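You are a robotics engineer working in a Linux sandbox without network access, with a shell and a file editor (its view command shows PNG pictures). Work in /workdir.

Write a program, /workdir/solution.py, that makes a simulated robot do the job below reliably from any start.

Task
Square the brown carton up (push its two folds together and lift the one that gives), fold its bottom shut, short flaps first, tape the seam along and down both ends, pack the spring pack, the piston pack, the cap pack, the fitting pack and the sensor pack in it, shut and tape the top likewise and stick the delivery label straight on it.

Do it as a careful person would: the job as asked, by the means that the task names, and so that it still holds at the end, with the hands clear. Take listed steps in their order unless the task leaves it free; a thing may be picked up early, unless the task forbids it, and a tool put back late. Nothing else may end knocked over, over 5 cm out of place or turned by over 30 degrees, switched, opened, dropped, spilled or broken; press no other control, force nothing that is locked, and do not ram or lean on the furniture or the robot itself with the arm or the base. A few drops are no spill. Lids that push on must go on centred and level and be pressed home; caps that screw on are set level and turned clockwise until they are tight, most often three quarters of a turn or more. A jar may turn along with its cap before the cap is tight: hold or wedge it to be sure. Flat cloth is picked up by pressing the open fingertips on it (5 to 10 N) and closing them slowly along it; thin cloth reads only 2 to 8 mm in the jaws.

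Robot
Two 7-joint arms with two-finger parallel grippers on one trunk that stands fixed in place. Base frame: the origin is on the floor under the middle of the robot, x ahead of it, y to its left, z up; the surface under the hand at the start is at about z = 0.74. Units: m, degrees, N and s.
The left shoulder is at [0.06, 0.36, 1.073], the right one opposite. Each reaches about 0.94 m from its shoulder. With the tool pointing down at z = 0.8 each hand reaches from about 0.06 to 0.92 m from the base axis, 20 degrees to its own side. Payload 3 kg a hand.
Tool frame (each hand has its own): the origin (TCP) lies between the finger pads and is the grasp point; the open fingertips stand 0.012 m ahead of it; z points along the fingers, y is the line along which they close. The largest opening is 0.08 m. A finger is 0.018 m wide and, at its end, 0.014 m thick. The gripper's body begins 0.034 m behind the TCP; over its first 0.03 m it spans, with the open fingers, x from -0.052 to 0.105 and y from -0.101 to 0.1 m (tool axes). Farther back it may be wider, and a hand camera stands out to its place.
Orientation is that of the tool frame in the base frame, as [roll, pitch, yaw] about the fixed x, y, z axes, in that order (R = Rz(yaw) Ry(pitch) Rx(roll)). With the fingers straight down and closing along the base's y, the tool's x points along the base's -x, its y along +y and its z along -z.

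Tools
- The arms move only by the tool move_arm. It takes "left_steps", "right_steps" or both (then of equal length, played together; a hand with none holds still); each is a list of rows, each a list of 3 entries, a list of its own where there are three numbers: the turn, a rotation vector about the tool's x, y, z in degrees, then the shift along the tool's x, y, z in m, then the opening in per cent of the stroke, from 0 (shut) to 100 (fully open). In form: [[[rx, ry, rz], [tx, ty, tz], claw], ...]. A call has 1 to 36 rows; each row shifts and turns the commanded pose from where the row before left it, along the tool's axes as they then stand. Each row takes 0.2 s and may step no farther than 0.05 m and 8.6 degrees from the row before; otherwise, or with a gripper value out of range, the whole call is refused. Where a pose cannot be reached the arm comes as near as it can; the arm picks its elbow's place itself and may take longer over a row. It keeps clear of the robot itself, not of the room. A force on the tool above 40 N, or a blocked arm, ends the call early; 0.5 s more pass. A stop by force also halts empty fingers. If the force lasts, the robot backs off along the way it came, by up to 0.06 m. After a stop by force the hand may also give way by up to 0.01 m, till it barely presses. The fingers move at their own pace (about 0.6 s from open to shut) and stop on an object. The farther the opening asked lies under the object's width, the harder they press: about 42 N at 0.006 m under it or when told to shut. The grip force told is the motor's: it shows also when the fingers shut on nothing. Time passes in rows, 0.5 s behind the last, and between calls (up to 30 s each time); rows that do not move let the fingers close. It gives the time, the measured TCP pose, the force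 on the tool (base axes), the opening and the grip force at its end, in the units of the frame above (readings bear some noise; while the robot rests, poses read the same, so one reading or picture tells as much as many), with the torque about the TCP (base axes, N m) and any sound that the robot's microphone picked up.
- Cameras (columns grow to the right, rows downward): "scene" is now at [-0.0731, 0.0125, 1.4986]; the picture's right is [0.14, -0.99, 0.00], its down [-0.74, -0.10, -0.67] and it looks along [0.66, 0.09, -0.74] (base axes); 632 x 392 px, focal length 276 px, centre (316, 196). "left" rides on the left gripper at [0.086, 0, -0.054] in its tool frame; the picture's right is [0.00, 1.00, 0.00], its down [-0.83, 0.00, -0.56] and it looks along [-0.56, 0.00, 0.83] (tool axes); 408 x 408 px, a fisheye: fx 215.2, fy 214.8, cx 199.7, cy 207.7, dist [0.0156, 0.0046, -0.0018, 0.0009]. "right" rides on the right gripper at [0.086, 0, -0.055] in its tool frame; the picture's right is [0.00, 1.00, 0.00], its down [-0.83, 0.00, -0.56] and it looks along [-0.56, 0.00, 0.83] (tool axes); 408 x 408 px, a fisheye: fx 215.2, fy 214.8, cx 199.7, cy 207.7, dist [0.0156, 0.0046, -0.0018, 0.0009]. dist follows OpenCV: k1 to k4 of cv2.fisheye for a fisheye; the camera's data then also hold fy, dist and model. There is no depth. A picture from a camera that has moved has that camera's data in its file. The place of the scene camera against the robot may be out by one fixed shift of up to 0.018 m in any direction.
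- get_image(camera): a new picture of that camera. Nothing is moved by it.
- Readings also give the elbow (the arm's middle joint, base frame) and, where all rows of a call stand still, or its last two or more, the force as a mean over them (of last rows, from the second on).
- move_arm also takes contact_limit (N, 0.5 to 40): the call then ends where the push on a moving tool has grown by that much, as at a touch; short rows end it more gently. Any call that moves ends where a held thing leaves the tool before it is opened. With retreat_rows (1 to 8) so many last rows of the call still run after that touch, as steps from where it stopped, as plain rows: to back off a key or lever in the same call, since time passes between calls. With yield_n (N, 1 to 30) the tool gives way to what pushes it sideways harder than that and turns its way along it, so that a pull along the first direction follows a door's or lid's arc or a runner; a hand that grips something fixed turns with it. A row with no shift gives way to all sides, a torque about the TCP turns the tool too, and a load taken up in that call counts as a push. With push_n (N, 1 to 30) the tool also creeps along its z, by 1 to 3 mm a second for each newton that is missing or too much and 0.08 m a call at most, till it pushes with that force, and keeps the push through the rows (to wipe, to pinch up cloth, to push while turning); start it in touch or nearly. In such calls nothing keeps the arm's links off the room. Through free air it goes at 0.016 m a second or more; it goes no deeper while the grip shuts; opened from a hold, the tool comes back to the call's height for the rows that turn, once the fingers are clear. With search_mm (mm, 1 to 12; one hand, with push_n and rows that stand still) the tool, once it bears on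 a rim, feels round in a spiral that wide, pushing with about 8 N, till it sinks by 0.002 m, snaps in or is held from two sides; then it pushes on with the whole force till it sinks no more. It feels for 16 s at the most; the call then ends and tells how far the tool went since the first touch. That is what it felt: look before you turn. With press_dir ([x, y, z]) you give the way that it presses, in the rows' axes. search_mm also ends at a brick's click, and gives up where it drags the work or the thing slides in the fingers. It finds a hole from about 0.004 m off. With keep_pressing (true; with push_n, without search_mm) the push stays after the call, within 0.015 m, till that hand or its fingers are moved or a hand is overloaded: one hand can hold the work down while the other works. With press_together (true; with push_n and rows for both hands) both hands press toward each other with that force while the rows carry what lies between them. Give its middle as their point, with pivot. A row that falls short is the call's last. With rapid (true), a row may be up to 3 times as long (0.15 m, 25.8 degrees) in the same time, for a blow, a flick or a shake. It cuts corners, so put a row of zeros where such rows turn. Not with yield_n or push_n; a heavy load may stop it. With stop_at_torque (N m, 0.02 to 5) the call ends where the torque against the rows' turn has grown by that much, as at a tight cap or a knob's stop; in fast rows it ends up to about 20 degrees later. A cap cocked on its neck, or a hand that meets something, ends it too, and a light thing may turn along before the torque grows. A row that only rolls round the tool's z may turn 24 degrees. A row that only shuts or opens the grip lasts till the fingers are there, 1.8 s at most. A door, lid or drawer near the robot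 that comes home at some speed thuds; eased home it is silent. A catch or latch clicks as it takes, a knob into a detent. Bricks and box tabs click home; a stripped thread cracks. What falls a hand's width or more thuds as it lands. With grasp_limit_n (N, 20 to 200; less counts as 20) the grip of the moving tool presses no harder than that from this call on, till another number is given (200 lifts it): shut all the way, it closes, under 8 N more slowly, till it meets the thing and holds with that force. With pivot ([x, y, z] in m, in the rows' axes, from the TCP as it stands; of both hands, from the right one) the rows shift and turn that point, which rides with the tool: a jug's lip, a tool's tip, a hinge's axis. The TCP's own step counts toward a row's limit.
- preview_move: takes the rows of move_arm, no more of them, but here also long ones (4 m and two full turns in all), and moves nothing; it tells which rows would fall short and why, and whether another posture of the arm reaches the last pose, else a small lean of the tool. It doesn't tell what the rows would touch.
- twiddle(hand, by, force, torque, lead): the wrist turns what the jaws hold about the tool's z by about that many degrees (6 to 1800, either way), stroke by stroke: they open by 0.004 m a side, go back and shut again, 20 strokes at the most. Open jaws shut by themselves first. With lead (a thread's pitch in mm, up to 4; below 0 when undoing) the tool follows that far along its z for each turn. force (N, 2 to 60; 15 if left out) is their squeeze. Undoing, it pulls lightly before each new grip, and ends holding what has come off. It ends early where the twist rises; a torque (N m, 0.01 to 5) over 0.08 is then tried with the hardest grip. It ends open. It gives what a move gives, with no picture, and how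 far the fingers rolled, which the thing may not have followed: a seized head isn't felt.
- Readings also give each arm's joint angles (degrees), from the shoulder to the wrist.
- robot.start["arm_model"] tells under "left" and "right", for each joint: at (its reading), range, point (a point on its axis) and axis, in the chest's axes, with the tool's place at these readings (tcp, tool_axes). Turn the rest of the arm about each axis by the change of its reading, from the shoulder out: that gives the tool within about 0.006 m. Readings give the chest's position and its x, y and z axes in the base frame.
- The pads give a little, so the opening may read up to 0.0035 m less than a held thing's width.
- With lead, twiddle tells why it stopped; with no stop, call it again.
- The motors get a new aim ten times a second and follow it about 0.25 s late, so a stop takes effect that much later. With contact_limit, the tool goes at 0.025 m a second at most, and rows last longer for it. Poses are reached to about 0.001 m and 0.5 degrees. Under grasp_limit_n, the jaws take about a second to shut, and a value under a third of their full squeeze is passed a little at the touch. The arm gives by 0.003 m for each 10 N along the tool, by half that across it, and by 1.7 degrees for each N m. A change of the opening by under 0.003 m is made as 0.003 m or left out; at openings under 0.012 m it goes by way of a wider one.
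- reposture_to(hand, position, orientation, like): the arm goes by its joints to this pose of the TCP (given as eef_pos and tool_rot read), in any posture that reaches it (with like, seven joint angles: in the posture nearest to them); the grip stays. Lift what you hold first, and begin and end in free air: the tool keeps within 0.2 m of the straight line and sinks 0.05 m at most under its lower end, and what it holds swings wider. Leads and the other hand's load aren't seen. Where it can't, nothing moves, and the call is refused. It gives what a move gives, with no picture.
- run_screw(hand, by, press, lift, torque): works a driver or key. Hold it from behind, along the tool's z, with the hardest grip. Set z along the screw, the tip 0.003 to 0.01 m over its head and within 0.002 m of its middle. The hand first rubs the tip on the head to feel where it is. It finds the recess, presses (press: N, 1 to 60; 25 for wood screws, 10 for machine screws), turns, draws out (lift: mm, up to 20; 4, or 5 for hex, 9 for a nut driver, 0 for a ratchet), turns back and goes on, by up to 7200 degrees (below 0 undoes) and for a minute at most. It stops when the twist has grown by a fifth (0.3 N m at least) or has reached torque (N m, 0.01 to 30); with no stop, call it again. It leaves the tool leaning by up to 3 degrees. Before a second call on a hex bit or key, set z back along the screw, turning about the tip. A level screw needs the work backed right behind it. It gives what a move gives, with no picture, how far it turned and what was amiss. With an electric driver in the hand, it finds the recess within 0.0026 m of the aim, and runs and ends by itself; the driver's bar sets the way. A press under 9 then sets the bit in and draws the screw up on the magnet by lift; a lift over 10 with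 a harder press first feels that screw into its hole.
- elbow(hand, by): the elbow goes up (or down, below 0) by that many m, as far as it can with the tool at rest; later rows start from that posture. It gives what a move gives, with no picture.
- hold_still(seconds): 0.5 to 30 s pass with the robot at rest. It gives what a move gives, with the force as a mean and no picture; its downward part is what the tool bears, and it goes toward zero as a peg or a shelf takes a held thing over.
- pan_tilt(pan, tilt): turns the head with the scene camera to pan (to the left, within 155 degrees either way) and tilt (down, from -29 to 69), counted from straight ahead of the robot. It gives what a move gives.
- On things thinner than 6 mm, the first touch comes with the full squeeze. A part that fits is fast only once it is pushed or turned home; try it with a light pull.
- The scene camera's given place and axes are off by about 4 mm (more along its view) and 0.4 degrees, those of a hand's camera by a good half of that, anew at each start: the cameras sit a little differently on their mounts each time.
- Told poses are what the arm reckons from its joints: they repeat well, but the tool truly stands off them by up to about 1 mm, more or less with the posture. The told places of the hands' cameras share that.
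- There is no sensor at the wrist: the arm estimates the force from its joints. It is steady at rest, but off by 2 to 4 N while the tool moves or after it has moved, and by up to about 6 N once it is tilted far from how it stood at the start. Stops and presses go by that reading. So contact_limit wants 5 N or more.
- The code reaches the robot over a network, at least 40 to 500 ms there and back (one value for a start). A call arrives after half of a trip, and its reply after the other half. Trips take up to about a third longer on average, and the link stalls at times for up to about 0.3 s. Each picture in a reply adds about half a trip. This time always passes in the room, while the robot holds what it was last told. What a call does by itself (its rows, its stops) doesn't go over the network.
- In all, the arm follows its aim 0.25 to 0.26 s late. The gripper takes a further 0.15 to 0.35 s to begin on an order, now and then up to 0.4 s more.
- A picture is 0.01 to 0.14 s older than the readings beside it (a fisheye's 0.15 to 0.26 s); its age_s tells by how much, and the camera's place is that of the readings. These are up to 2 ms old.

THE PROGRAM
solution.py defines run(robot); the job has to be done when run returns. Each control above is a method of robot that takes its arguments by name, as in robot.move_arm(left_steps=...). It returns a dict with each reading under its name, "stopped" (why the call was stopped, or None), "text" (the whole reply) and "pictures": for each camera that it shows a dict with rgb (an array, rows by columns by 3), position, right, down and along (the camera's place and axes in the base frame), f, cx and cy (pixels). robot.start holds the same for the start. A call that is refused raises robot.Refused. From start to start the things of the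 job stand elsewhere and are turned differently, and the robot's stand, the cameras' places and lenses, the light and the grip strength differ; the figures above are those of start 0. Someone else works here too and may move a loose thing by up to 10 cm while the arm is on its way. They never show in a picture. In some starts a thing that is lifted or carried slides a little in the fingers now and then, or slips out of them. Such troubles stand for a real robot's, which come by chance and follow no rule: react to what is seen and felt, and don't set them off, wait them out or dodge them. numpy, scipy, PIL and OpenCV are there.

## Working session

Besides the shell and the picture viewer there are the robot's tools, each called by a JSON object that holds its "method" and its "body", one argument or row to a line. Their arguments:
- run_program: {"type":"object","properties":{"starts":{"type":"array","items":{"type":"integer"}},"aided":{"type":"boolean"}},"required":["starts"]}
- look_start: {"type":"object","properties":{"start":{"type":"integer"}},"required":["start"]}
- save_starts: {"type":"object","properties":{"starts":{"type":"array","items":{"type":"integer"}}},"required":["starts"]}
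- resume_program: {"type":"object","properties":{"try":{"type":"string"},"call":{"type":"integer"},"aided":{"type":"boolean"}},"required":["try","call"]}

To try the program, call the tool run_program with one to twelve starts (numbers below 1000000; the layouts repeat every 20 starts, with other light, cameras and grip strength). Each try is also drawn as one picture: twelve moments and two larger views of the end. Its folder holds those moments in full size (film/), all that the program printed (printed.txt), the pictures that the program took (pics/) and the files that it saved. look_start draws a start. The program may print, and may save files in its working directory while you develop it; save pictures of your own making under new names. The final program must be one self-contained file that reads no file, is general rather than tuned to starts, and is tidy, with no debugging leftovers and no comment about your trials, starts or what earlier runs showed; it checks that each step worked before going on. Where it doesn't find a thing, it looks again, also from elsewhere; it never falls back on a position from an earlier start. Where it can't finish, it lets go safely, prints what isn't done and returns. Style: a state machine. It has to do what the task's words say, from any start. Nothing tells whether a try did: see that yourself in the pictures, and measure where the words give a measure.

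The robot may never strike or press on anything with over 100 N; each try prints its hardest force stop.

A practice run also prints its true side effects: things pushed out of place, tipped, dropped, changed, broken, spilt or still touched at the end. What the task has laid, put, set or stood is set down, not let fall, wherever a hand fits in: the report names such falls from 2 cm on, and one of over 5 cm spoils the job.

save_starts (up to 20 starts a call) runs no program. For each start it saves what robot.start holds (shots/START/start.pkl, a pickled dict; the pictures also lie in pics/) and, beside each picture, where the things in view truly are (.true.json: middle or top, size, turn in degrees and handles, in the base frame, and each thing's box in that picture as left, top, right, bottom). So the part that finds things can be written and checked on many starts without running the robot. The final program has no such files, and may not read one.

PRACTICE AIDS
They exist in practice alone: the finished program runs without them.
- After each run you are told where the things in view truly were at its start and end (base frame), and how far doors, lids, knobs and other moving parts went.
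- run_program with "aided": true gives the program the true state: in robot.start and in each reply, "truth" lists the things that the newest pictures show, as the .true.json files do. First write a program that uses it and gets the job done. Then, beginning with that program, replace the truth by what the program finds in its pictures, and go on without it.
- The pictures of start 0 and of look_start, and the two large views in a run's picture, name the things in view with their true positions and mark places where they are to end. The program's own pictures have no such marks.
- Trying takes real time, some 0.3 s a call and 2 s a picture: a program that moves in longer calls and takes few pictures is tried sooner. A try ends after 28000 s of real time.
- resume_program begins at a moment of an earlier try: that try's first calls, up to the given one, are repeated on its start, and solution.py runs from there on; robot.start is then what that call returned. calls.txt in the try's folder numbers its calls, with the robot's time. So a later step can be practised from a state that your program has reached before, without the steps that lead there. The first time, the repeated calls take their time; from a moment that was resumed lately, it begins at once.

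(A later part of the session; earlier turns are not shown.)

{"method": "run_program", "body": {
  "starts": [87,82,108,99,103,121,96,98,85,92,94,86],
  "aided": true
}}

```text
start 87: the program ran to its end; ended at 1097 s after 487 calls; force stops 0; side effects: none; picture: runs/081_start87/film.png
truly, at the start (base frame, m): brown carton middle [0.519, -0.173, 0.742], turned -81.0 degrees; spring pack middle [0.492, 0.226, 0.756], turned 97.0 degrees; brown carton inside top [0.475, -0.18, 0.823], turned -81.0 degrees; piston pack middle [0.405, 0.262, 0.755], turned 132.0 degrees; cap pack middle [0.534, 0.122, 0.761], turned -80.0 degrees; fitting pack middle [0.506, 0.011, 0.755], turned 79.0 degrees; sensor pack middle [0.62, 0.006, 0.758], turned -10.0 degrees; delivery label middle [0.655, 0.17, 0.815], turned -121.0 degrees; brown carton back wall middle [0.544, -0.331, 0.751], turned to 178.0 degrees (shut 90.0, open 0.0); brown carton back top flap middle [0.634, -0.317, 0.751], turned to 0.0 degrees (shut 90.0, open 0.0); brown carton back bottom flap middle [0.454, -0.346, 0.751], turned to 0.0 degrees (shut 90.0, open 0.0); brown carton left wall middle [0.512, -0.134, 0.748], turned to 2.0 degrees (shut 90.0, open 0.0); brown carton front top flap middle [0.609, -0.159, 0.742], turned to 0.0 degrees (shut 90.0, open 0.0); brown carton front bottom flap middle [0.428, -0.188, 0.742], turned to 0.0 degrees (shut 90.0, open 0.0); brown carton left top flap middle [0.599, -0.12, 0.748], turned to 0.0 degrees (shut 90.0, open 0.0); brown carton left bottom flap middle [0.426, -0.147, 0.748], turned to 0.0 degrees (shut 90.0, open 0.0)
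truly, at the end (base frame, m): brown carton middle [0.576, -0.292, 0.792], turned -180.0 degrees; delivery label middle [0.573, -0.243, 0.845], turned -89.0 degrees; red tape gun middle [0.548, -0.526, 0.769], turned 5.0 degrees; brown carton front top flap middle [0.575, -0.251, 0.843], turned to 90.1 degrees (shut 90.0, open 0.0); label feeder middle [0.677, 0.156, 0.777], turned -121.0 degrees; brown carton right top flap middle [0.491, -0.209, 0.839], turned to 89.8 degrees (shut 90.0, open 0.0); brown carton back top flap middle [0.569, -0.169, 0.843], turned to 90.1 degrees (shut 90.0, open 0.0); brown carton right wall middle [0.45, -0.21, 0.792], turned to 87.7 degrees (shut 90.0, open 0.0)
truly, parts that move: brown carton back wall turns from 90 (shut) to 0 (open) degrees: 178 at the start, 46.5 to 178 on the way, 92.3 at the end; brown carton back top flap turns from 90 (shut) to 0 (open) degrees: 0 at the start, -88.9 to 90.3 on the way, 90.1 at the end; brown carton back bottom flap turns from 90 (shut) to 0 (open) degrees: 0 at the start, -89.7 to 90.3 on the way, 90 at the end; brown carton left wall turns from 90 (shut) to 0 (open) degrees: 2 at the start, 2 to 133.5 on the way, 87.7 at the end; brown carton front top flap turns from 90 (shut) to 0 (open) degrees: 0 at the start, -88.1 to 90.3 on the way, 90.1 at the end; brown carton front bottom flap turns from 90 (shut) to 0 (open) degrees: 0 at the start, -90.4 to 90.3 on the way, 90 at the end; brown carton left top flap turns from 90 (shut) to 0 (open) degrees: 0 at the start, -1.8 to 90.7 on the way, 89.8 at the end; brown carton left bottom flap turns from 90 (shut) to 0 (open) degrees: 0 at the start, 0 to 92.2 on the way, 89.7 at the end
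[304] Trouble in state pack: stopped in row 5 (left hand): the held thing left the tool; the commanded pose is now the measured one
[487] The job is done.
[487] real 1878 s

start 82: the program ran to its end; ended at 1426 s after 561 calls; force stops 0; side effects: none; picture: runs/081_start82/film.png
truly, at the start (base frame, m): brown carton middle [0.615, -0.161, 0.742], turned -86.0 degrees; spring pack middle [0.501, -0.001, 0.756], turned -85.0 degrees; brown carton inside top [0.571, -0.163, 0.823], turned -86.0 degrees; piston pack middle [0.496, 0.17, 0.755], turned 104.0 degrees; cap pack middle [0.633, 0.18, 0.761], turned -95.0 degrees; fitting pack middle [0.62, 0.019, 0.755], turned 17.0 degrees; sensor pack middle [0.813, 0.016, 0.758], turned -169.0 degrees; delivery label middle [0.729, 0.196, 0.815], turned -90.0 degrees; brown carton back bottom flap middle [0.534, -0.326, 0.751], turned to 0.0 degrees (shut 90.0, open 0.0); brown carton back wall middle [0.625, -0.32, 0.751], turned to 178.0 degrees (shut 90.0, open 0.0); brown carton front bottom flap middle [0.524, -0.166, 0.742], turned to 0.0 degrees (shut 90.0, open 0.0); brown carton left bottom flap middle [0.525, -0.126, 0.748], turned to 0.0 degrees (shut 90.0, open 0.0); brown carton left wall middle [0.613, -0.12, 0.748], turned to 2.0 degrees (shut 90.0, open 0.0); brown carton back top flap middle [0.717, -0.314, 0.751], turned to 0.0 degrees (shut 90.0, open 0.0); label feeder middle [0.755, 0.196, 0.777], turned -90.0 degrees; brown carton front top flap middle [0.706, -0.155, 0.742], turned to 0.0 degrees (shut 90.0, open 0.0)
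truly, at the end (base frame, m): brown carton middle [0.583, -0.261, 0.792], turned -180.0 degrees; delivery label middle [0.574, -0.221, 0.845], turned -90.0 degrees; red tape gun middle [0.645, -0.53, 0.769], turned 5.0 degrees; brown carton front top flap middle [0.583, -0.22, 0.843], turned to 90.1 degrees (shut 90.0, open 0.0); brown carton right top flap middle [0.498, -0.178, 0.839], turned to 89.8 degrees (shut 90.0, open 0.0); label feeder middle [0.754, 0.196, 0.777], turned -91.0 degrees; brown carton right wall middle [0.457, -0.179, 0.792], turned to 87.7 degrees (shut 90.0, open 0.0)
truly, parts that move: brown carton back bottom flap turns from 90 (shut) to 0 (open) degrees: 0 at the start, -89.8 to 90.3 on the way, 90 at the end; brown carton back wall turns from 90 (shut) to 0 (open) degrees: 178 at the start, 46.9 to 178 on the way, 92.3 at the end; brown carton front bottom flap turns from 90 (shut) to 0 (open) degrees: 0 at the start, -90 to 90.3 on the way, 90 at the end; brown carton left bottom flap turns from 90 (shut) to 0 (open) degrees: 0 at the start, 0 to 92.2 on the way, 89.7 at the end; brown carton left wall turns from 90 (shut) to 0 (open) degrees: 2 at the start, 2 to 133.1 on the way, 87.7 at the end; brown carton back top flap turns from 90 (shut) to 0 (open) degrees: 0 at the start, -88.6 to 90.3 on the way, 90.1 at the end; brown carton front top flap turns from 90 (shut) to 0 (open) degrees: 0 at the start, -87.8 to 90.3 on the way, 90.1 at the end; brown carton left top flap turns from 90 (shut) to 0 (open) degrees: 0 at the start, -1.7 to 90.4 on the way, 89.8 at the end
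[185] Trouble in state tape: stopped in row 6 (right hand): the held thing left the tool; the commanded pose is now the measured one
[369] Trouble in state pack: stopped in row 1 (left hand): the held thing left the tool; the commanded pose is now the measured one
[390] Trouble in state pack: the fingers met something on their way to the sensor pack
[400] Trouble in state pack: the fingers met something on their way to the sensor pack
[561] The job is done.
[561] real 2220 s

start 108: the program ran to its end; ended at 1329 s after 546 calls; force stops 0; side effects: none; picture: runs/081_start108/film.png
truly, at the start (base frame, m): brown carton middle [0.774, -0.212, 0.742], turned -89.0 degrees; spring pack middle [0.567, 0.096, 0.756], turned -109.0 degrees; brown carton inside top [0.729, -0.213, 0.823], turned -89.0 degrees; piston pack middle [0.612, 0.221, 0.755], turned 73.0 degrees; cap pack middle [0.66, 0.062, 0.761], turned 75.0 degrees; fitting pack middle [0.658, -0.043, 0.755], turned -154.0 degrees; sensor pack middle [0.579, -0.147, 0.758], turned 139.0 degrees; delivery label middle [0.77, 0.056, 0.815], turned -74.0 degrees; brown carton front bottom flap middle [0.683, -0.214, 0.742], turned to 0.0 degrees (shut 90.0, open 0.0); brown carton left bottom flap middle [0.686, -0.173, 0.748], turned to 0.0 degrees (shut 90.0, open 0.0); brown carton back bottom flap middle [0.685, -0.373, 0.751], turned to 0.0 degrees (shut 90.0, open 0.0); label feeder middle [0.795, 0.064, 0.777], turned -74.0 degrees; brown carton right bottom flap middle [0.689, -0.413, 0.745], turned to -0.0 degrees (shut 90.0, open 0.0); brown carton left wall middle [0.773, -0.172, 0.748], turned to 2.0 degrees (shut 90.0, open 0.0); brown carton back wall middle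 [0.776, -0.372, 0.751], turned to 178.0 degrees (shut 90.0, open 0.0)
truly, at the end (base frame, m): brown carton middle [0.596, -0.263, 0.792], turned -179.0 degrees; delivery label middle [0.593, -0.218, 0.845], turned -89.0 degrees; brown carton front top flap middle [0.596, -0.222, 0.843], turned to 90.1 degrees (shut 90.0, open 0.0); red tape gun middle [0.694, -0.58, 0.769], turned 6.0 degrees; brown carton right top flap middle [0.511, -0.18, 0.839], turned to 89.8 degrees (shut 90.0, open 0.0); brown carton right wall middle [0.47, -0.182, 0.792], turned to 87.7 degrees (shut 90.0, open 0.0)
truly, parts that move: brown carton front bottom flap turns from 90 (shut) to 0 (open) degrees: 0 at the start, -90 to 90.3 on the way, 90 at the end; brown carton left bottom flap turns from 90 (shut) to 0 (open) degrees: 0 at the start, -0.2 to 91.5 on the way, 89.7 at the end; brown carton back bottom flap turns from 90 (shut) to 0 (open) degrees: 0 at the start, -90 to 90.3 on the way, 90 at the end; brown carton right bottom flap turns from 90 (shut) to 0 (open) degrees: -0 at the start, -0.6 to 90.3 on the way, 89.7 at the end; brown carton left wall turns from 90 (shut) to 0 (open) degrees: 2 at the start, 2 to 133.2 on the way, 87.7 at the end; brown carton back wall turns from 90 (shut) to 0 (open) degrees: 178 at the start, 46.8 to 178 on the way, 92.3 at the end; brown carton back top flap turns from 90 (shut) to 0 (open) degrees: 0 at the start, -88.3 to 90.3 on the way, 90.1 at the end; brown carton front top flap turns from 90 (shut) to 0 (open) degrees: 0 at the start, -87.2 to 90.3 on the way, 90.1 at the end
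[546] The job is done.
[546] real 2092 s

start 99: the program ran to its end; ended at 1166 s after 521 calls; force stops 0; side effects: none; picture: runs/081_start99/film.png
truly, at the start (base frame, m): brown carton middle [0.55, -0.222, 0.742], turned -81.0 degrees; spring pack middle [0.582, -0.014, 0.756], turned -178.0 degrees; brown carton inside top [0.506, -0.229, 0.823], turned -81.0 degrees; piston pack middle [0.514, 0.187, 0.755], turned -136.0 degrees; cap pack middle [0.613, 0.202, 0.761], turned -116.0 degrees; fitting pack middle [0.585, 0.058, 0.755], turned -94.0 degrees; sensor pack middle [0.715, -0.003, 0.758], turned -65.0 degrees; delivery label middle [0.762, 0.126, 0.815], turned -102.0 degrees; brown carton back wall middle [0.574, -0.38, 0.751], turned to 178.0 degrees (shut 90.0, open 0.0); brown carton back top flap middle [0.664, -0.366, 0.751], turned to 0.0 degrees (shut 90.0, open 0.0); brown carton left wall middle [0.544, -0.183, 0.748], turned to 2.0 degrees (shut 90.0, open 0.0); brown carton front top flap middle [0.64, -0.208, 0.742], turned to 0.0 degrees (shut 90.0, open 0.0); brown carton left top flap middle [0.63, -0.169, 0.748], turned to 0.0 degrees (shut 90.0, open 0.0); brown carton back bottom flap middle [0.484, -0.394, 0.751], turned to 0.0 degrees (shut 90.0, open 0.0); brown carton front bottom flap middle [0.459, -0.236, 0.742], turned to 0.0 degrees (shut 90.0, open 0.0); brown carton left bottom flap middle [0.457, -0.196, 0.748], turned to 0.0 degrees (shut 90.0, open 0.0)
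truly, at the end (base frame, m): brown carton middle [0.583, -0.262, 0.792], turned -180.0 degrees; delivery label middle [0.577, -0.217, 0.845], turned -90.0 degrees; red tape gun middle [0.644, -0.575, 0.769], turned 6.0 degrees; brown carton front top flap middle [0.583, -0.221, 0.843], turned to 90.1 degrees (shut 90.0, open 0.0); brown carton right top flap middle [0.499, -0.179, 0.839], turned to 89.8 degrees (shut 90.0, open 0.0); brown carton right wall middle [0.458, -0.181, 0.792], turned to 87.9 degrees (shut 90.0, open 0.0)
truly, parts that move: brown carton back wall turns from 90 (shut) to 0 (open) degrees: 178 at the start, 46.4 to 178 on the way, 92.1 at the end; brown carton back top flap turns from 90 (shut) to 0 (open) degrees: 0 at the start, -87.9 to 90.3 on the way, 90.1 at the end; brown carton left wall turns from 90 (shut) to 0 (open) degrees: 2 at the start, 2 to 133.6 on the way, 87.9 at the end; brown carton front top flap turns from 90 (shut) to 0 (open) degrees: 0 at the start, -88 to 90.3 on the way, 90.1 at the end; brown carton left top flap turns from 90 (shut) to 0 (open) degrees: 0 at the start, -3.2 to 90.3 on the way, 89.8 at the end; brown carton back bottom flap turns from 90 (shut) to 0 (open) degrees: 0 at the start, -90.1 to 90.3 on the way, 90 at the end; brown carton front bottom flap turns from 90 (shut) to 0 (open) degrees: 0 at the start, -90.5 to 90.3 on the way, 90 at the end; brown carton left bottom flap turns from 90 (shut) to 0 (open) degrees: 0 at the start, -0.3 to 91.9 on the way, 89.7 at the end
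[266] Trouble in state pack: the fingers met something on their way to the piston pack
[407] Trouble in state tape: the hand found nothing to bear down on
[521] The job is done.
[521] real 2019 s

start 103: the program ran to its end; ended at 1186 s after 470 calls; force stops 0; side effects: none; picture: runs/081_start103/film.png
truly, at the start (base frame, m): spring pack middle [0.632, 0.024, 0.756], turned -13.0 degrees; brown carton inside top [0.68, -0.14, 0.823], turned -90.0 degrees; piston pack middle [0.573, 0.126, 0.755], turned 92.0 degrees; cap pack middle [0.701, 0.253, 0.761], turned 88.0 degrees; fitting pack middle [0.616, 0.244, 0.755], turned -95.0 degrees; sensor pack middle [0.863, 0.054, 0.758], turned 173.0 degrees; delivery label middle [0.815, 0.165, 0.815], turned -90.0 degrees; brown carton back bottom flap middle [0.634, -0.3, 0.751], turned to 0.0 degrees (shut 90.0, open 0.0); brown carton front bottom flap middle [0.634, -0.14, 0.742], turned to 0.0 degrees (shut 90.0, open 0.0); brown carton left bottom flap middle [0.638, -0.1, 0.748], turned to 0.0 degrees (shut 90.0, open 0.0); brown carton back wall middle [0.725, -0.3, 0.751], turned to 178.0 degrees (shut 90.0, open 0.0); brown carton left wall middle [0.725, -0.1, 0.748], turned to 2.0 degrees (shut 90.0, open 0.0); brown carton back top flap middle [0.816, -0.3, 0.751], turned to 0.0 degrees (shut 90.0, open 0.0); brown carton front top flap middle [0.816, -0.14, 0.742], turned to 0.0 degrees (shut 90.0, open 0.0); brown carton left top flap middle [0.812, -0.1, 0.748], turned to 0.0 degrees (shut 90.0, open 0.0)
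truly, at the end (base frame, m): brown carton middle [0.641, -0.203, 0.792], turned 179.0 degrees; delivery label middle [0.636, -0.158, 0.846], turned -91.0 degrees; red tape gun middle [0.744, -0.527, 0.769], turned 6.0 degrees; brown carton back top flap middle [0.636, -0.08, 0.843], turned to 90.1 degrees (shut 90.0, open 0.0); brown carton front top flap middle [0.641, -0.163, 0.843], turned to 90.1 degrees (shut 90.0, open 0.0)
truly, parts that move: brown carton back bottom flap turns from 90 (shut) to 0 (open) degrees: 0 at the start, -89.5 to 90.3 on the way, 89.9 at the end; brown carton front bottom flap turns from 90 (shut) to 0 (open) degrees: 0 at the start, -90 to 90.3 on the way, 89.9 at the end; brown carton left bottom flap turns from 90 (shut) to 0 (open) degrees: 0 at the start, 0 to 90.5 on the way, 89.7 at the end; brown carton back wall turns from 90 (shut) to 0 (open) degrees: 178 at the start, 47.2 to 178 on the way, 92.2 at the end; brown carton left wall turns from 90 (shut) to 0 (open) degrees: 2 at the start, 2 to 132.8 on the way, 87.8 at the end; brown carton back top flap turns from 90 (shut) to 0 (open) degrees: 0 at the start, -88 to 90.3 on the way, 90.1 at the end; brown carton front top flap turns from 90 (shut) to 0 (open) degrees: 0 at the start, -88.5 to 90.3 on the way, 90.1 at the end; brown carton left top flap turns from 90 (shut) to 0 (open) degrees: 0 at the start, -1.6 to 91 on the way, 89.8 at the end
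[470] The job is done.
[470] real 1969 s

start 121: the program ran to its end; ended at 1233 s after 491 calls; force stops 0; side effects: none; picture: runs/081_start121/film.png
truly, at the start (base frame, m): brown carton middle [0.725, -0.19, 0.742], turned -90.0 degrees; spring pack middle [0.617, 0.024, 0.756], turned -76.0 degrees; brown carton inside top [0.68, -0.19, 0.823], turned -90.0 degrees; piston pack middle [0.62, 0.175, 0.755], turned 30.0 degrees; cap pack middle [0.726, 0.119, 0.761], turned 89.0 degrees; fitting pack middle [0.705, 0.005, 0.755], turned -95.0 degrees; sensor pack middle [0.84, -0.021, 0.758], turned -89.0 degrees; delivery label middle [0.815, 0.115, 0.815], turned -90.0 degrees; brown carton back bottom flap middle [0.634, -0.35, 0.751], turned to 0.0 degrees (shut 90.0, open 0.0); brown carton front bottom flap middle [0.634, -0.19, 0.742], turned to 0.0 degrees (shut 90.0, open 0.0); brown carton left bottom flap middle [0.638, -0.15, 0.748], turned to 0.0 degrees (shut 90.0, open 0.0); brown carton back wall middle [0.725, -0.35, 0.751], turned to 178.0 degrees (shut 90.0, open 0.0); brown carton left wall middle [0.725, -0.15, 0.748], turned to 2.0 degrees (shut 90.0, open 0.0); brown carton back top flap middle [0.816, -0.35, 0.751], turned to 0.0 degrees (shut 90.0, open 0.0); label feeder middle [0.841, 0.115, 0.777], turned -90.0 degrees; brown carton front top flap middle [0.816, -0.19, 0.742], turned to 0.0 degrees (shut 90.0, open 0.0)
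truly, at the end (base frame, m): brown carton middle [0.643, -0.203, 0.792], turned -180.0 degrees; delivery label middle [0.641, -0.155, 0.845], turned -91.0 degrees; red tape gun middle [0.745, -0.578, 0.769], turned 5.0 degrees; brown carton back top flap middle [0.639, -0.08, 0.843], turned to 90.0 degrees (shut 90.0, open 0.0); brown carton front top flap middle [0.643, -0.162, 0.843], turned to 90.0 degrees (shut 90.0, open 0.0); brown carton back wall middle [0.639, -0.039, 0.792], turned to 91.4 degrees (shut 90.0, open 0.0)
truly, parts that move: brown carton back bottom flap turns from 90 (shut) to 0 (open) degrees: 0 at the start, -90 to 90.3 on the way, 90 at the end; brown carton front bottom flap turns from 90 (shut) to 0 (open) degrees: 0 at the start, -90 to 90.3 on the way, 90 at the end; brown carton left bottom flap turns from 90 (shut) to 0 (open) degrees: 0 at the start, 0 to 90.7 on the way, 89.7 at the end; brown carton back wall turns from 90 (shut) to 0 (open) degrees: 178 at the start, 46.6 to 178 on the way, 91.4 at the end; brown carton left wall turns from 90 (shut) to 0 (open) degrees: 2 at the start, 2 to 133.4 on the way, 88.6 at the end; brown carton back top flap turns from 90 (shut) to 0 (open) degrees: 0 at the start, -85 to 90.2 on the way, 90 at the end; brown carton front top flap turns from 90 (shut) to 0 (open) degrees: 0 at the start, -81.4 to 90.2 on the way, 90 at the end; brown carton left top flap turns from 90 (shut) to 0 (open) degrees: 0 at the start, -1.4 to 90.4 on the way, 89.7 at the end
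[491] The job is done.
[491] real 2063 s

start 96: the program ran to its end; ended at 1074 s after 475 calls; force stops 0; side effects: none; picture: runs/081_start96/film.png
truly, at the start (base frame, m): brown carton middle [0.623, -0.199, 0.742], turned -82.0 degrees; spring pack middle [0.589, 0.025, 0.756], turned 2.0 degrees; brown carton inside top [0.579, -0.206, 0.823], turned -82.0 degrees; piston pack middle [0.708, 0.142, 0.755], turned 37.0 degrees; cap pack middle [0.619, 0.263, 0.761], turned -165.0 degrees; fitting pack middle [0.836, -0.116, 0.755], turned -116.0 degrees; sensor pack middle [0.724, 0.033, 0.758], turned -91.0 degrees; delivery label middle [0.82, 0.114, 0.815], turned -78.0 degrees; brown carton back wall middle [0.646, -0.358, 0.751], turned to 178.0 degrees (shut 90.0, open 0.0); brown carton back bottom flap middle [0.555, -0.37, 0.751], turned to 0.0 degrees (shut 90.0, open 0.0); brown carton back top flap middle [0.736, -0.345, 0.751], turned to 0.0 degrees (shut 90.0, open 0.0); brown carton front bottom flap middle [0.533, -0.212, 0.742], turned to 0.0 degrees (shut 90.0, open 0.0); brown carton left wall middle [0.618, -0.16, 0.748], turned to 2.0 degrees (shut 90.0, open 0.0); brown carton left bottom flap middle [0.531, -0.172, 0.748], turned to 0.0 degrees (shut 90.0, open 0.0); brown carton front top flap middle [0.714, -0.187, 0.742], turned to 0.0 degrees (shut 90.0, open 0.0); brown carton left top flap middle [0.704, -0.147, 0.748], turned to 0.0 degrees (shut 90.0, open 0.0)
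truly, at the end (base frame, m): brown carton middle [0.605, -0.262, 0.792], turned -180.0 degrees; delivery label middle [0.602, -0.217, 0.845], turned -89.0 degrees; brown carton front top flap middle [0.605, -0.222, 0.843], turned to 90.1 degrees (shut 90.0, open 0.0); red tape gun middle [0.695, -0.576, 0.769], turned 6.0 degrees; brown carton right top flap middle [0.521, -0.179, 0.839], turned to 89.8 degrees (shut 90.0, open 0.0); brown carton right wall middle [0.48, -0.18, 0.792], turned to 87.6 degrees (shut 90.0, open 0.0)
truly, parts that move: brown carton back wall turns from 90 (shut) to 0 (open) degrees: 178 at the start, 46.8 to 178 on the way, 92.4 at the end; brown carton back bottom flap turns from 90 (shut) to 0 (open) degrees: 0 at the start, -90.7 to 90.3 on the way, 90 at the end; brown carton back top flap turns from 90 (shut) to 0 (open) degrees: 0 at the start, -83.7 to 90.3 on the way, 90.1 at the end; brown carton front bottom flap turns from 90 (shut) to 0 (open) degrees: 0 at the start, -90.9 to 90.3 on the way, 90 at the end; brown carton left wall turns from 90 (shut) to 0 (open) degrees: 2 at the start, 2 to 133.2 on the way, 87.6 at the end; brown carton left bottom flap turns from 90 (shut) to 0 (open) degrees: 0 at the start, -0.1 to 91.4 on the way, 89.7 at the end; brown carton front top flap turns from 90 (shut) to 0 (open) degrees: 0 at the start, -88.6 to 90.3 on the way, 90.1 at the end; brown carton left top flap turns from 90 (shut) to 0 (open) degrees: 0 at the start, -1.5 to 90.8 on the way, 89.8 at the end
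[475] The job is done.
[475] real 1845 s

start 98: the program ran to its end; ended at 1042 s after 474 calls; force stops 0; side effects: none; picture: runs/081_start98/film.png
truly, at the start (base frame, m): brown carton middle [0.684, -0.089, 0.742], turned -99.0 degrees; spring pack middle [0.545, 0.115, 0.756], turned -105.0 degrees; brown carton inside top [0.64, -0.082, 0.823], turned -99.0 degrees; piston pack middle [0.555, 0.336, 0.755], turned -84.0 degrees; cap pack middle [0.63, 0.227, 0.761], turned 75.0 degrees; fitting pack middle [0.66, 0.124, 0.755], turned 7.0 degrees; sensor pack middle [0.751, 0.076, 0.758], turned 2.0 degrees; delivery label middle [0.743, 0.232, 0.815], turned -79.0 degrees; brown carton back bottom flap middle [0.569, -0.233, 0.751], turned to 0.0 degrees (shut 90.0, open 0.0); brown carton front bottom flap middle [0.594, -0.075, 0.742], turned to 0.0 degrees (shut 90.0, open 0.0); brown carton left bottom flap middle [0.604, -0.036, 0.748], turned to 0.0 degrees (shut 90.0, open 0.0); label feeder middle [0.769, 0.237, 0.777], turned -79.0 degrees; brown carton back wall middle [0.659, -0.247, 0.751], turned to 178.0 degrees (shut 90.0, open 0.0); brown carton left wall middle [0.69, -0.05, 0.748], turned to 2.0 degrees (shut 90.0, open 0.0); brown carton back top flap middle [0.749, -0.262, 0.751], turned to 0.0 degrees (shut 90.0, open 0.0); brown carton front top flap middle [0.774, -0.104, 0.742], turned to 0.0 degrees (shut 90.0, open 0.0)
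truly, at the end (base frame, m): brown carton middle [0.594, -0.261, 0.792], turned -180.0 degrees; delivery label middle [0.591, -0.213, 0.845], turned -90.0 degrees; brown carton front top flap middle [0.594, -0.221, 0.843], turned to 90.1 degrees (shut 90.0, open 0.0); red tape gun middle [0.694, -0.477, 0.769], turned 5.0 degrees; brown carton right top flap middle [0.509, -0.178, 0.839], turned to 89.8 degrees (shut 90.0, open 0.0); label feeder middle [0.768, 0.237, 0.777], turned -80.0 degrees; brown carton right wall middle [0.468, -0.179, 0.792], turned to 87.6 degrees (shut 90.0, open 0.0)
truly, parts that move: brown carton back bottom flap turns from 90 (shut) to 0 (open) degrees: 0 at the start, -89.4 to 90.3 on the way, 90 at the end; brown carton front bottom flap turns from 90 (shut) to 0 (open) degrees: 0 at the start, -90.6 to 90.3 on the way, 90 at the end; brown carton left bottom flap turns from 90 (shut) to 0 (open) degrees: 0 at the start, 0 to 91.8 on the way, 89.7 at the end; brown carton back wall turns from 90 (shut) to 0 (open) degrees: 178 at the start, 46.7 to 178 on the way, 92.4 at the end; brown carton left wall turns from 90 (shut) to 0 (open) degrees: 2 at the start, 2 to 133.3 on the way, 87.6 at the end; brown carton back top flap turns from 90 (shut) to 0 (open) degrees: 0 at the start, -88.6 to 90.3 on the way, 90.1 at the end; brown carton front top flap turns from 90 (shut) to 0 (open) degrees: 0 at the start, -86.6 to 90.3 on the way, 90.1 at the end; brown carton left top flap turns from 90 (shut) to 0 (open) degrees: 0 at the start, -1.6 to 90.3 on the way, 89.8 at the end
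[474] The job is done.
[474] real 1837 s

start 85: the program ran to its end; ended at 1171 s after 564 calls; force stops 0; side effects: none; picture: runs/081_start85/film.png
truly, at the start (base frame, m): brown carton middle [0.488, -0.217, 0.742], turned -75.0 degrees; spring pack middle [0.439, -0.04, 0.756], turned 156.0 degrees; brown carton inside top [0.445, -0.228, 0.823], turned -75.0 degrees; piston pack middle [0.486, 0.193, 0.755], turned 164.0 degrees; cap pack middle [0.749, -0.13, 0.761], turned -96.0 degrees; fitting pack middle [0.537, 0.084, 0.755], turned 114.0 degrees; sensor pack middle [0.696, -0.014, 0.758], turned 164.0 degrees; delivery label middle [0.674, 0.149, 0.815], turned -98.0 degrees; brown carton back bottom flap middle [0.441, -0.395, 0.751], turned to 0.0 degrees (shut 90.0, open 0.0); brown carton front bottom flap middle [0.4, -0.24, 0.742], turned to 0.0 degrees (shut 90.0, open 0.0); brown carton left bottom flap middle [0.393, -0.2, 0.748], turned to 0.0 degrees (shut 90.0, open 0.0); brown carton back wall middle [0.529, -0.372, 0.751], turned to 178.0 degrees (shut 90.0, open 0.0); label feeder middle [0.7, 0.145, 0.777], turned -98.0 degrees; brown carton left wall middle [0.478, -0.178, 0.748], turned to 2.0 degrees (shut 90.0, open 0.0); brown carton left top flap middle [0.562, -0.156, 0.748], turned to 0.0 degrees (shut 90.0, open 0.0); brown carton back top flap middle [0.617, -0.348, 0.751], turned to 0.0 degrees (shut 90.0, open 0.0)
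truly, at the end (base frame, m): brown carton middle [0.563, -0.3, 0.792], turned -180.0 degrees; delivery label middle [0.562, -0.254, 0.845], turned -90.0 degrees; brown carton front top flap middle [0.563, -0.26, 0.843], turned to 89.9 degrees (shut 90.0, open 0.0); red tape gun middle [0.595, -0.576, 0.769], turned 5.0 degrees; brown carton right top flap middle [0.481, -0.219, 0.839], turned to 89.7 degrees (shut 90.0, open 0.0); label feeder middle [0.7, 0.145, 0.777], turned -98.0 degrees; brown carton back top flap middle [0.562, -0.177, 0.843], turned to 89.9 degrees (shut 90.0, open 0.0); brown carton right wall middle [0.44, -0.219, 0.792], turned to 89.7 degrees (shut 90.0, open 0.0)
truly, parts that move: brown carton back bottom flap turns from 90 (shut) to 0 (open) degrees: 0 at the start, -90.1 to 90.3 on the way, 90 at the end; brown carton front bottom flap turns from 90 (shut) to 0 (open) degrees: 0 at the start, -89.9 to 90.2 on the way, 90 at the end; brown carton left bottom flap turns from 90 (shut) to 0 (open) degrees: 0 at the start, -0.2 to 92.2 on the way, 89.7 at the end; brown carton back wall turns from 90 (shut) to 0 (open) degrees: 178 at the start, 47 to 178 on the way, 90.3 at the end; brown carton left wall turns from 90 (shut) to 0 (open) degrees: 2 at the start, 2 to 133 on the way, 89.7 at the end; brown carton left top flap turns from 90 (shut) to 0 (open) degrees: 0 at the start, -1.5 to 90.2 on the way, 89.7 at the end; brown carton back top flap turns from 90 (shut) to 0 (open) degrees: 0 at the start, -88.2 to 90.3 on the way, 89.9 at the end; brown carton front top flap turns from 90 (shut) to 0 (open) degrees: 0 at the start, -88.1 to 90 on the way, 89.9 at the end
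[14] Trouble in state clear: the fingers met something on their way to the spring pack
[290] Trouble in state pack: stopped in row 8 (left hand): the held thing left the tool; the commanded pose is now the measured one
[339] Trouble in state pack: stopped in row 17 (left hand): the held thing left the tool; the commanded pose is now the measured one
[564] The job is done.
[564] real 1977 s

start 92: the program ran to its end; ended at 999 s after 458 calls; force stops 0; side effects: none; picture: runs/081_start92/film.png
truly, at the start (base frame, m): brown carton middle [0.525, -0.09, 0.742], turned -90.0 degrees; spring pack middle [0.416, 0.124, 0.756], turned 85.0 degrees; brown carton inside top [0.48, -0.09, 0.823], turned -90.0 degrees; piston pack middle [0.615, 0.084, 0.755], turned 110.0 degrees; cap pack middle [0.471, 0.22, 0.761], turned 173.0 degrees; fitting pack middle [0.533, 0.123, 0.755], turned 111.0 degrees; sensor pack middle [0.446, 0.303, 0.758], turned -83.0 degrees; delivery label middle [0.615, 0.215, 0.815], turned -90.0 degrees; label feeder middle [0.641, 0.215, 0.777], turned -90.0 degrees; brown carton front top flap middle [0.616, -0.09, 0.742], turned to 0.0 degrees (shut 90.0, open 0.0); brown carton left wall middle [0.525, -0.05, 0.748], turned to 2.0 degrees (shut 90.0, open 0.0); brown carton left top flap middle [0.612, -0.05, 0.748], turned to 0.0 degrees (shut 90.0, open 0.0); brown carton back wall middle [0.525, -0.25, 0.751], turned to 178.0 degrees (shut 90.0, open 0.0); brown carton back top flap middle [0.616, -0.25, 0.751], turned to 0.0 degrees (shut 90.0, open 0.0); brown carton front bottom flap middle [0.434, -0.09, 0.742], turned to 0.0 degrees (shut 90.0, open 0.0); brown carton left bottom flap middle [0.438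, -0.05, 0.748], turned to 0.0 degrees (shut 90.0, open 0.0)
truly, at the end (base frame, m): brown carton middle [0.585, -0.262, 0.792], turned -180.0 degrees; delivery label middle [0.579, -0.216, 0.845], turned -90.0 degrees; red tape gun middle [0.546, -0.477, 0.769], turned 5.0 degrees; label feeder middle [0.641, 0.215, 0.777], turned -90.0 degrees; brown carton front top flap middle [0.585, -0.221, 0.843], turned to 90.1 degrees (shut 90.0, open 0.0); brown carton right top flap middle [0.5, -0.179, 0.839], turned to 89.8 degrees (shut 90.0, open 0.0); brown carton right wall middle [0.46, -0.18, 0.792], turned to 87.7 degrees (shut 90.0, open 0.0)
truly, parts that move: brown carton front top flap turns from 90 (shut) to 0 (open) degrees: 0 at the start, -88.4 to 90.3 on the way, 90.1 at the end; brown carton left wall turns from 90 (shut) to 0 (open) degrees: 2 at the start, 2 to 133.6 on the way, 87.7 at the end; brown carton left top flap turns from 90 (shut) to 0 (open) degrees: 0 at the start, -1.8 to 90.2 on the way, 89.8 at the end; brown carton back wall turns from 90 (shut) to 0 (open) degrees: 178 at the start, 46.4 to 178 on the way, 92.3 at the end; brown carton back top flap turns from 90 (shut) to 0 (open) degrees: 0 at the start, -88.3 to 90.3 on the way, 90.1 at the end; brown carton front bottom flap turns from 90 (shut) to 0 (open) degrees: 0 at the start, -90.4 to 90.3 on the way, 90 at the end; brown carton left bottom flap turns from 90 (shut) to 0 (open) degrees: 0 at the start, 0 to 91.4 on the way, 89.7 at the end; brown carton back bottom flap turns from 90 (shut) to 0 (open) degrees: 0 at the start, -90.4 to 90.3 on the way, 90 at the end
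[458] The job is done.
[458] real 1801 s

start 94: the program ran to its end; ended at 1018 s after 475 calls; force stops 0; side effects: none; picture: runs/081_start94/film.png
truly, at the start (base frame, m): brown carton middle [0.581, -0.228, 0.742], turned -94.0 degrees; spring pack middle [0.476, -0.021, 0.756], turned 32.0 degrees; brown carton inside top [0.537, -0.225, 0.823], turned -94.0 degrees; piston pack middle [0.487, 0.242, 0.755], turned -56.0 degrees; cap pack middle [0.542, 0.122, 0.761], turned -102.0 degrees; fitting pack middle [0.46, 0.095, 0.755], turned 150.0 degrees; sensor pack middle [0.643, -0.012, 0.758], turned 119.0 degrees; delivery label middle [0.672, 0.116, 0.815], turned -66.0 degrees; label feeder middle [0.696, 0.127, 0.777], turned -66.0 degrees; brown carton front bottom flap middle [0.49, -0.222, 0.742], turned to 0.0 degrees (shut 90.0, open 0.0); brown carton left bottom flap middle [0.497, -0.182, 0.748], turned to 0.0 degrees (shut 90.0, open 0.0); brown carton back bottom flap middle [0.48, -0.382, 0.751], turned to 0.0 degrees (shut 90.0, open 0.0); brown carton left wall middle [0.584, -0.188, 0.748], turned to 2.0 degrees (shut 90.0, open 0.0); brown carton back wall middle [0.571, -0.388, 0.751], turned to 178.0 degrees (shut 90.0, open 0.0); brown carton front top flap middle [0.672, -0.234, 0.742], turned to 0.0 degrees (shut 90.0, open 0.0); brown carton left top flap middle [0.671, -0.194, 0.748], turned to 0.0 degrees (shut 90.0, open 0.0)
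truly, at the end (base frame, m): brown carton middle [0.552, -0.32, 0.792], turned 180.0 degrees; delivery label middle [0.554, -0.277, 0.845], turned -90.0 degrees; brown carton front top flap middle [0.552, -0.28, 0.843], turned to 90.1 degrees (shut 90.0, open 0.0); red tape gun middle [0.593, -0.576, 0.769], turned 5.0 degrees; brown carton right top flap middle [0.469, -0.238, 0.839], turned to 89.8 degrees (shut 90.0, open 0.0); brown carton back top flap middle [0.549, -0.197, 0.843], turned to 90.1 degrees (shut 90.0, open 0.0); label feeder middle [0.696, 0.127, 0.777], turned -66.0 degrees; brown carton right wall middle [0.428, -0.238, 0.792], turned to 88.7 degrees (shut 90.0, open 0.0)
truly, parts that move: brown carton front bottom flap turns from 90 (shut) to 0 (open) degrees: 0 at the start, -90.3 to 90.3 on the way, 90 at the end; brown carton left bottom flap turns from 90 (shut) to 0 (open) degrees: 0 at the start, 0 to 92.3 on the way, 89.7 at the end; brown carton back bottom flap turns from 90 (shut) to 0 (open) degrees: 0 at the start, -90.1 to 90.3 on the way, 90 at the end; brown carton left wall turns from 90 (shut) to 0 (open) degrees: 2 at the start, 2 to 133.2 on the way, 88.7 at the end; brown carton back wall turns from 90 (shut) to 0 (open) degrees: 178 at the start, 46.8 to 178 on the way, 91.3 at the end; brown carton front top flap turns from 90 (shut) to 0 (open) degrees: 0 at the start, -87.7 to 90.3 on the way, 90.1 at the end; brown carton left top flap turns from 90 (shut) to 0 (open) degrees: 0 at the start, -3.6 to 90.4 on the way, 89.8 at the end; brown carton back top flap turns from 90 (shut) to 0 (open) degrees: 0 at the start, -88.3 to 90.3 on the way, 90.1 at the end
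[475] The job is done.
[475] real 1830 s

start 86: the program ran to its end; ended at 1349 s after 528 calls; force stops 0; side effects: none; picture: runs/081_start86/film.png
truly, at the start (base frame, m): brown carton middle [0.675, -0.24, 0.742], turned -90.0 degrees; spring pack middle [0.702, -0.047, 0.756], turned -79.0 degrees; brown carton inside top [0.63, -0.24, 0.823], turned -90.0 degrees; piston pack middle [0.57, 0.065, 0.755], turned -93.0 degrees; cap pack middle [0.658, 0.065, 0.761], turned -88.0 degrees; fitting pack middle [0.833, -0.071, 0.755], turned -179.0 degrees; sensor pack middle [0.558, 0.151, 0.758], turned -112.0 degrees; delivery label middle [0.765, 0.065, 0.815], turned -90.0 degrees; brown carton back bottom flap middle [0.584, -0.4, 0.751], turned to 0.0 degrees (shut 90.0, open 0.0); brown carton front bottom flap middle [0.584, -0.24, 0.742], turned to 0.0 degrees (shut 90.0, open 0.0); brown carton left bottom flap middle [0.588, -0.2, 0.748], turned to 0.0 degrees (shut 90.0, open 0.0); brown carton back wall middle [0.675, -0.4, 0.751], turned to 178.0 degrees (shut 90.0, open 0.0); brown carton left wall middle [0.675, -0.2, 0.748], turned to 2.0 degrees (shut 90.0, open 0.0); label feeder middle [0.791, 0.065, 0.777], turned -90.0 degrees; brown carton back top flap middle [0.766, -0.4, 0.751], turned to 0.0 degrees (shut 90.0, open 0.0); brown carton front top flap middle [0.766, -0.24, 0.742], turned to 0.0 degrees (shut 90.0, open 0.0)
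truly, at the end (base frame, m): brown carton middle [0.592, -0.261, 0.792], turned -180.0 degrees; delivery label middle [0.588, -0.215, 0.845], turned -90.0 degrees; brown carton front top flap middle [0.592, -0.22, 0.843], turned to 90.1 degrees (shut 90.0, open 0.0); red tape gun middle [0.693, -0.626, 0.769], turned 6.0 degrees; brown carton right top flap middle [0.508, -0.178, 0.839], turned to 89.8 degrees (shut 90.0, open 0.0); brown carton right wall middle [0.467, -0.179, 0.792], turned to 87.7 degrees (shut 90.0, open 0.0)
truly, parts that move: brown carton back bottom flap turns from 90 (shut) to 0 (open) degrees: 0 at the start, -89.7 to 90.3 on the way, 90 at the end; brown carton front bottom flap turns from 90 (shut) to 0 (open) degrees: 0 at the start, -90.1 to 90.3 on the way, 90 at the end; brown carton left bottom flap turns from 90 (shut) to 0 (open) degrees: 0 at the start, 0 to 92.4 on the way, 89.7 at the end; brown carton back wall turns from 90 (shut) to 0 (open) degrees: 178 at the start, 46.2 to 178 on the way, 92.3 at the end; brown carton left wall turns from 90 (shut) to 0 (open) degrees: 2 at the start, 2 to 133.8 on the way, 87.7 at the end; brown carton back top flap turns from 90 (shut) to 0 (open) degrees: 0 at the start, -87.8 to 90.3 on the way, 90.1 at the end; brown carton front top flap turns from 90 (shut) to 0 (open) degrees: 0 at the start, -88.4 to 90.3 on the way, 90.1 at the end; brown carton left top flap turns from 90 (shut) to 0 (open) degrees: 0 at the start, -1.8 to 90.8 on the way, 89.8 at the end
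[401] Trouble in state tape: stopped in row 9 (right hand): the held thing left the tool; the commanded pose is now the measured one
[528] The job is done.
[528] real 2156 s
```

```bash
cd /workdir; for s in 87 82 108 99 103 121 96 98 85 92 94 86; do echo $s $(grep -E "SEE held|SEE stuck|SEE tape" runs/081_start$s/log.txt | sed 's/ *SEE //' | tr '\n' ' '); done; ./lg 081_start82 364 412 | cut -c1-220; cat dev/ends.py | head -30
```

```text
87 tape (1.00,1.00,1.00) tape (1.00,1.00,1.00) held label [ 0.0026 -0.0014 0.4998] stuck label (571,-243)y0.7 goal (571,-247)y0.1
82 tape (1.00,1.00,1.00) tape (1.00,1.00,1.00) held label [0.005 0.006 0.3514] stuck label (577,-222)y0.4 goal (579,-215)y0.2
108 tape (1.00,1.00,1.00) tape (1.00,1.00,1.00) held label [ 0.0016 0.003 -0.2332] stuck label (590,-222)y0.4 goal (590,-219)y0.6
99 tape (1.00,1.00,1.00) tape (1.00,0.08,0.00) tape (1.00,1.00,1.00) held label [ 0.0004 0.0085 -0.978 ] stuck label (576,-221)y-0.6 goal (581,-217)y0.2
103 tape (1.00,1.00,1.00) tape (1.00,1.00,1.00) held label [ 0.0014 0.0033 -0.1484] stuck label (635,-161)y-1.1 goal (637,-160)y-0.5
121 tape (1.00,1.00,1.00) tape (1.00,1.00,1.00) held label [ 0.0026 -0.0002 -0.9418] stuck label (638,-157)y-1.0 goal (640,-158)y0.1
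96 tape (1.00,1.00,1.00) tape (1.00,1.00,1.00) held label [ 0.0003 -0.008 -0.8201] stuck label (602,-214)y0.7 goal (603,-216)y0.6
98 tape (1.00,1.00,1.00) tape (1.00,1.00,1.00) held label [ 0.0009 -0.0022 0.1333] stuck label (592,-211)y-0.0 goal (590,-213)y-0.1
85 tape (1.00,1.00,1.00) tape (1.00,1.00,1.00) held label [-0.0007 -0.0039 0.2333] stuck label (561,-254)y-0.4 goal (560,-254)y0.1
92 tape (1.00,1.00,1.00) tape (1.00,1.00,1.00) held label [0.0012 0.0016 0.0864] stuck label (578,-219)y-0.5 goal (581,-217)y-0.1
94 tape (1.00,1.00,1.00) tape (1.00,1.00,1.00) held label [-0.0007 -0.0007 -0.395 ] stuck label (552,-279)y-0.0 goal (550,-276)y-0.1
86 tape (1.00,1.00,1.00) tape (1.00,1.00,1.00) held label [ 0.0034 -0.0006 -0.4414] stuck label (588,-215)y0.0 goal (588,-215)y0.2
# /workdir/runs/081_start82
364 906s pick:2231 L(821,69,804)
365 908s pick:2231 L(821,68,774)F(0,1,4)
366 912s grip>jaws:2231 L(821,69,774)F(1,-0,3) o39.5/27N
367 913s pick:2231 L(820,69,793)
368 914s go>travel:2232 L(821,69,805) miss337/110 q(7,62,19,71,-26,29,-171) STOP row 1 (left hand): the held thing left the tool
!!!! Trouble in state pack: row 1 (left hand): the held thing left the tool
370 917s release>jaws:1670 L(821,69,804)
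371 918s release:1670 L(810,74,832) R(499,-500,1100)
372 926s go>travel:1670 L(500,260,1100)
373 927s go>travel:1670 R(499,-500,1100)
374 929s go>travel:1670 L(500,260,1100)
==== pack (call 374, real 1487 s)
375 933s go_both>travel:2219 L(579,-153,990) q(37,30,6,94,19,44,119) R(500,-500,1100)
 SEE sensor pack None None
378 939s look_round>travel:2221 L(570,120,1100)F(-2,3,0) R(570,-280,1100)
 SEE sensor pack (805,71)y72.4 0.04
382 950s go_both>travel:2225 L(764,72,915) R(500,-500,1100)
 SEE sensor pack (815,72)y154.2 0.036
==== pack (call 384, real 1517 s)
385 957s go_both>travel:2231 L(815,72,903) R(500,-500,1100)
 SEE sensor pack (819,69)y154.2 0.036
388 961s pick:2231 L(819,69,804)
389 963s pick:2231 L(819,68,775) STOP row 1 (left hand): touchi
!!!! Trouble in state pack: the fingers met something on their way to the sensor pack
391 965s release:1670 L(809,74,803) R(501,-500,1100)
392 973s go>travel:1670 L(500,263,1100) miss3/0
393 974s go>travel:1670 R(500,-500,1100)
394 976s go>travel:1670 L(500,262,1100) miss2/0
==== pack (call 394, real 1545 s)
395 983s go_both>travel:2231 L(819,70,903) R(500,-500,1100)
 SEE sensor pack (819,69)y154.3 0.036
398 987s pick:2231 L(819,69,803)
399 990s pick:2231 L(820,69,774)F(1,2,3) STOP row 1 (left hand): touchi
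!!!! Trouble in state pack: the fingers met something on their way to the sensor pack
401 992s release:1670 L(808,74,803)F(-2,2,-0) R(500,-500,1100)
402 1000s go>travel:1670 L(497,260,1098) miss4/0
403 1001s go>travel:1670 R(500,-500,1100)
404 1003s go>travel:1670 L(497,259,1098) miss4/0
==== pack (call 404, real 1572 s)
405 1010s go_both>travel:2231 L(818,70,904) miss2/1 R(500,-500,1100)
 SEE sensor pack (819,69)y155.0 0.036
408 1014s pick:2231 L(819,69,805)
409 1016s pick:2231 L(819,68,774)F(2,2,5)
410 1019s grip>jaws:2231 L(819,68,774)F(4,2,4) o39.5/26N
411 1020s pick:2231 L(819,68,794)F(-1,4,0) o39.5/26N sensor=(817,69,778)y155t1
412 1029s go>travel:2232 L(630,-153,974) o39.5/27N sensor=(637,-153,960)y47t19
"""ends.py RUN... : rectified near wall, seam, far wall for every tape check of the runs -> /tmp/m.jpg"""
exec(open('/workdir/dev/vl.py').read())
import re,os
rows=[]
for run in sys.argv[1:]:
    run=os.path.basename(glob.glob(f'/workdir/runs/{run}*')[0]); L=open(f'/workdir/runs/{run}/log.txt').read().split('\n'); box=None; pics=[]
    for l in L:
        m=re.match(r'\s+SEE carton \((\d+),(-?\d+)\)y(-?[\d.]+)',l)
        if m: box=Spot(int(m[1])/1e3,int(m[2])/1e3,float(m[3]))
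        if 'get_image' in l and 'look:' in l: pics.append(int(l.split()[0]))
        if 'SEE tape' in l:
            vs=load(run,*pics[-2:]); up=vs[0].eye[2]<1.06; top=HINGE[up]+CARD; end=LENGTH/2+CARD
            def patch(v,f,h,w):
                a,b=np.meshgrid(np.arange(h)/1500,np.arange(w)/1500,indexing='ij'); p=v.project(f(a[...,None],b[...,None])).astype(np.float32)
                im=cv2.remap(v.picture['rgb'],p,None,cv2.INTER_CUBIC).astype(float); im=np.clip(im*120/np.median(im[...,0]),0,255).astype(np.uint8); return im
            near=patch(vs[0],lambda a,b:box.point(-end,.05,top+.005)-a*Z-b*box.left,165,150)
            far=patch(vs[1],lambda a,b:box.point(end,-.05,top+.005)-a*Z+b*box.left,165,150)
            seam=patch(vs[0],lambda a,b:box.point(-.13,.055,top)-a*box.left+b*box.along,165,390)
            for im in (near,far):
                for k in range(0,101,10): im[int((k+5)*1.5),:6+6*(k%50==0)]=255
            im=np.hstack([near,seam,far]); cv2.putText(im,f'{run} {pics[-1]} '+l.split('tape')[1],(155,14),0,.45,(255,255,255)); rows.append(im)
if len(rows)%2: rows.append(0*rows[0])
cv2.imwrite('/tmp/m.jpg',np.vstack([np.hstack(rows[i:i+2]) for i in range(0,len(rows),2)])[...,::-1])
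```

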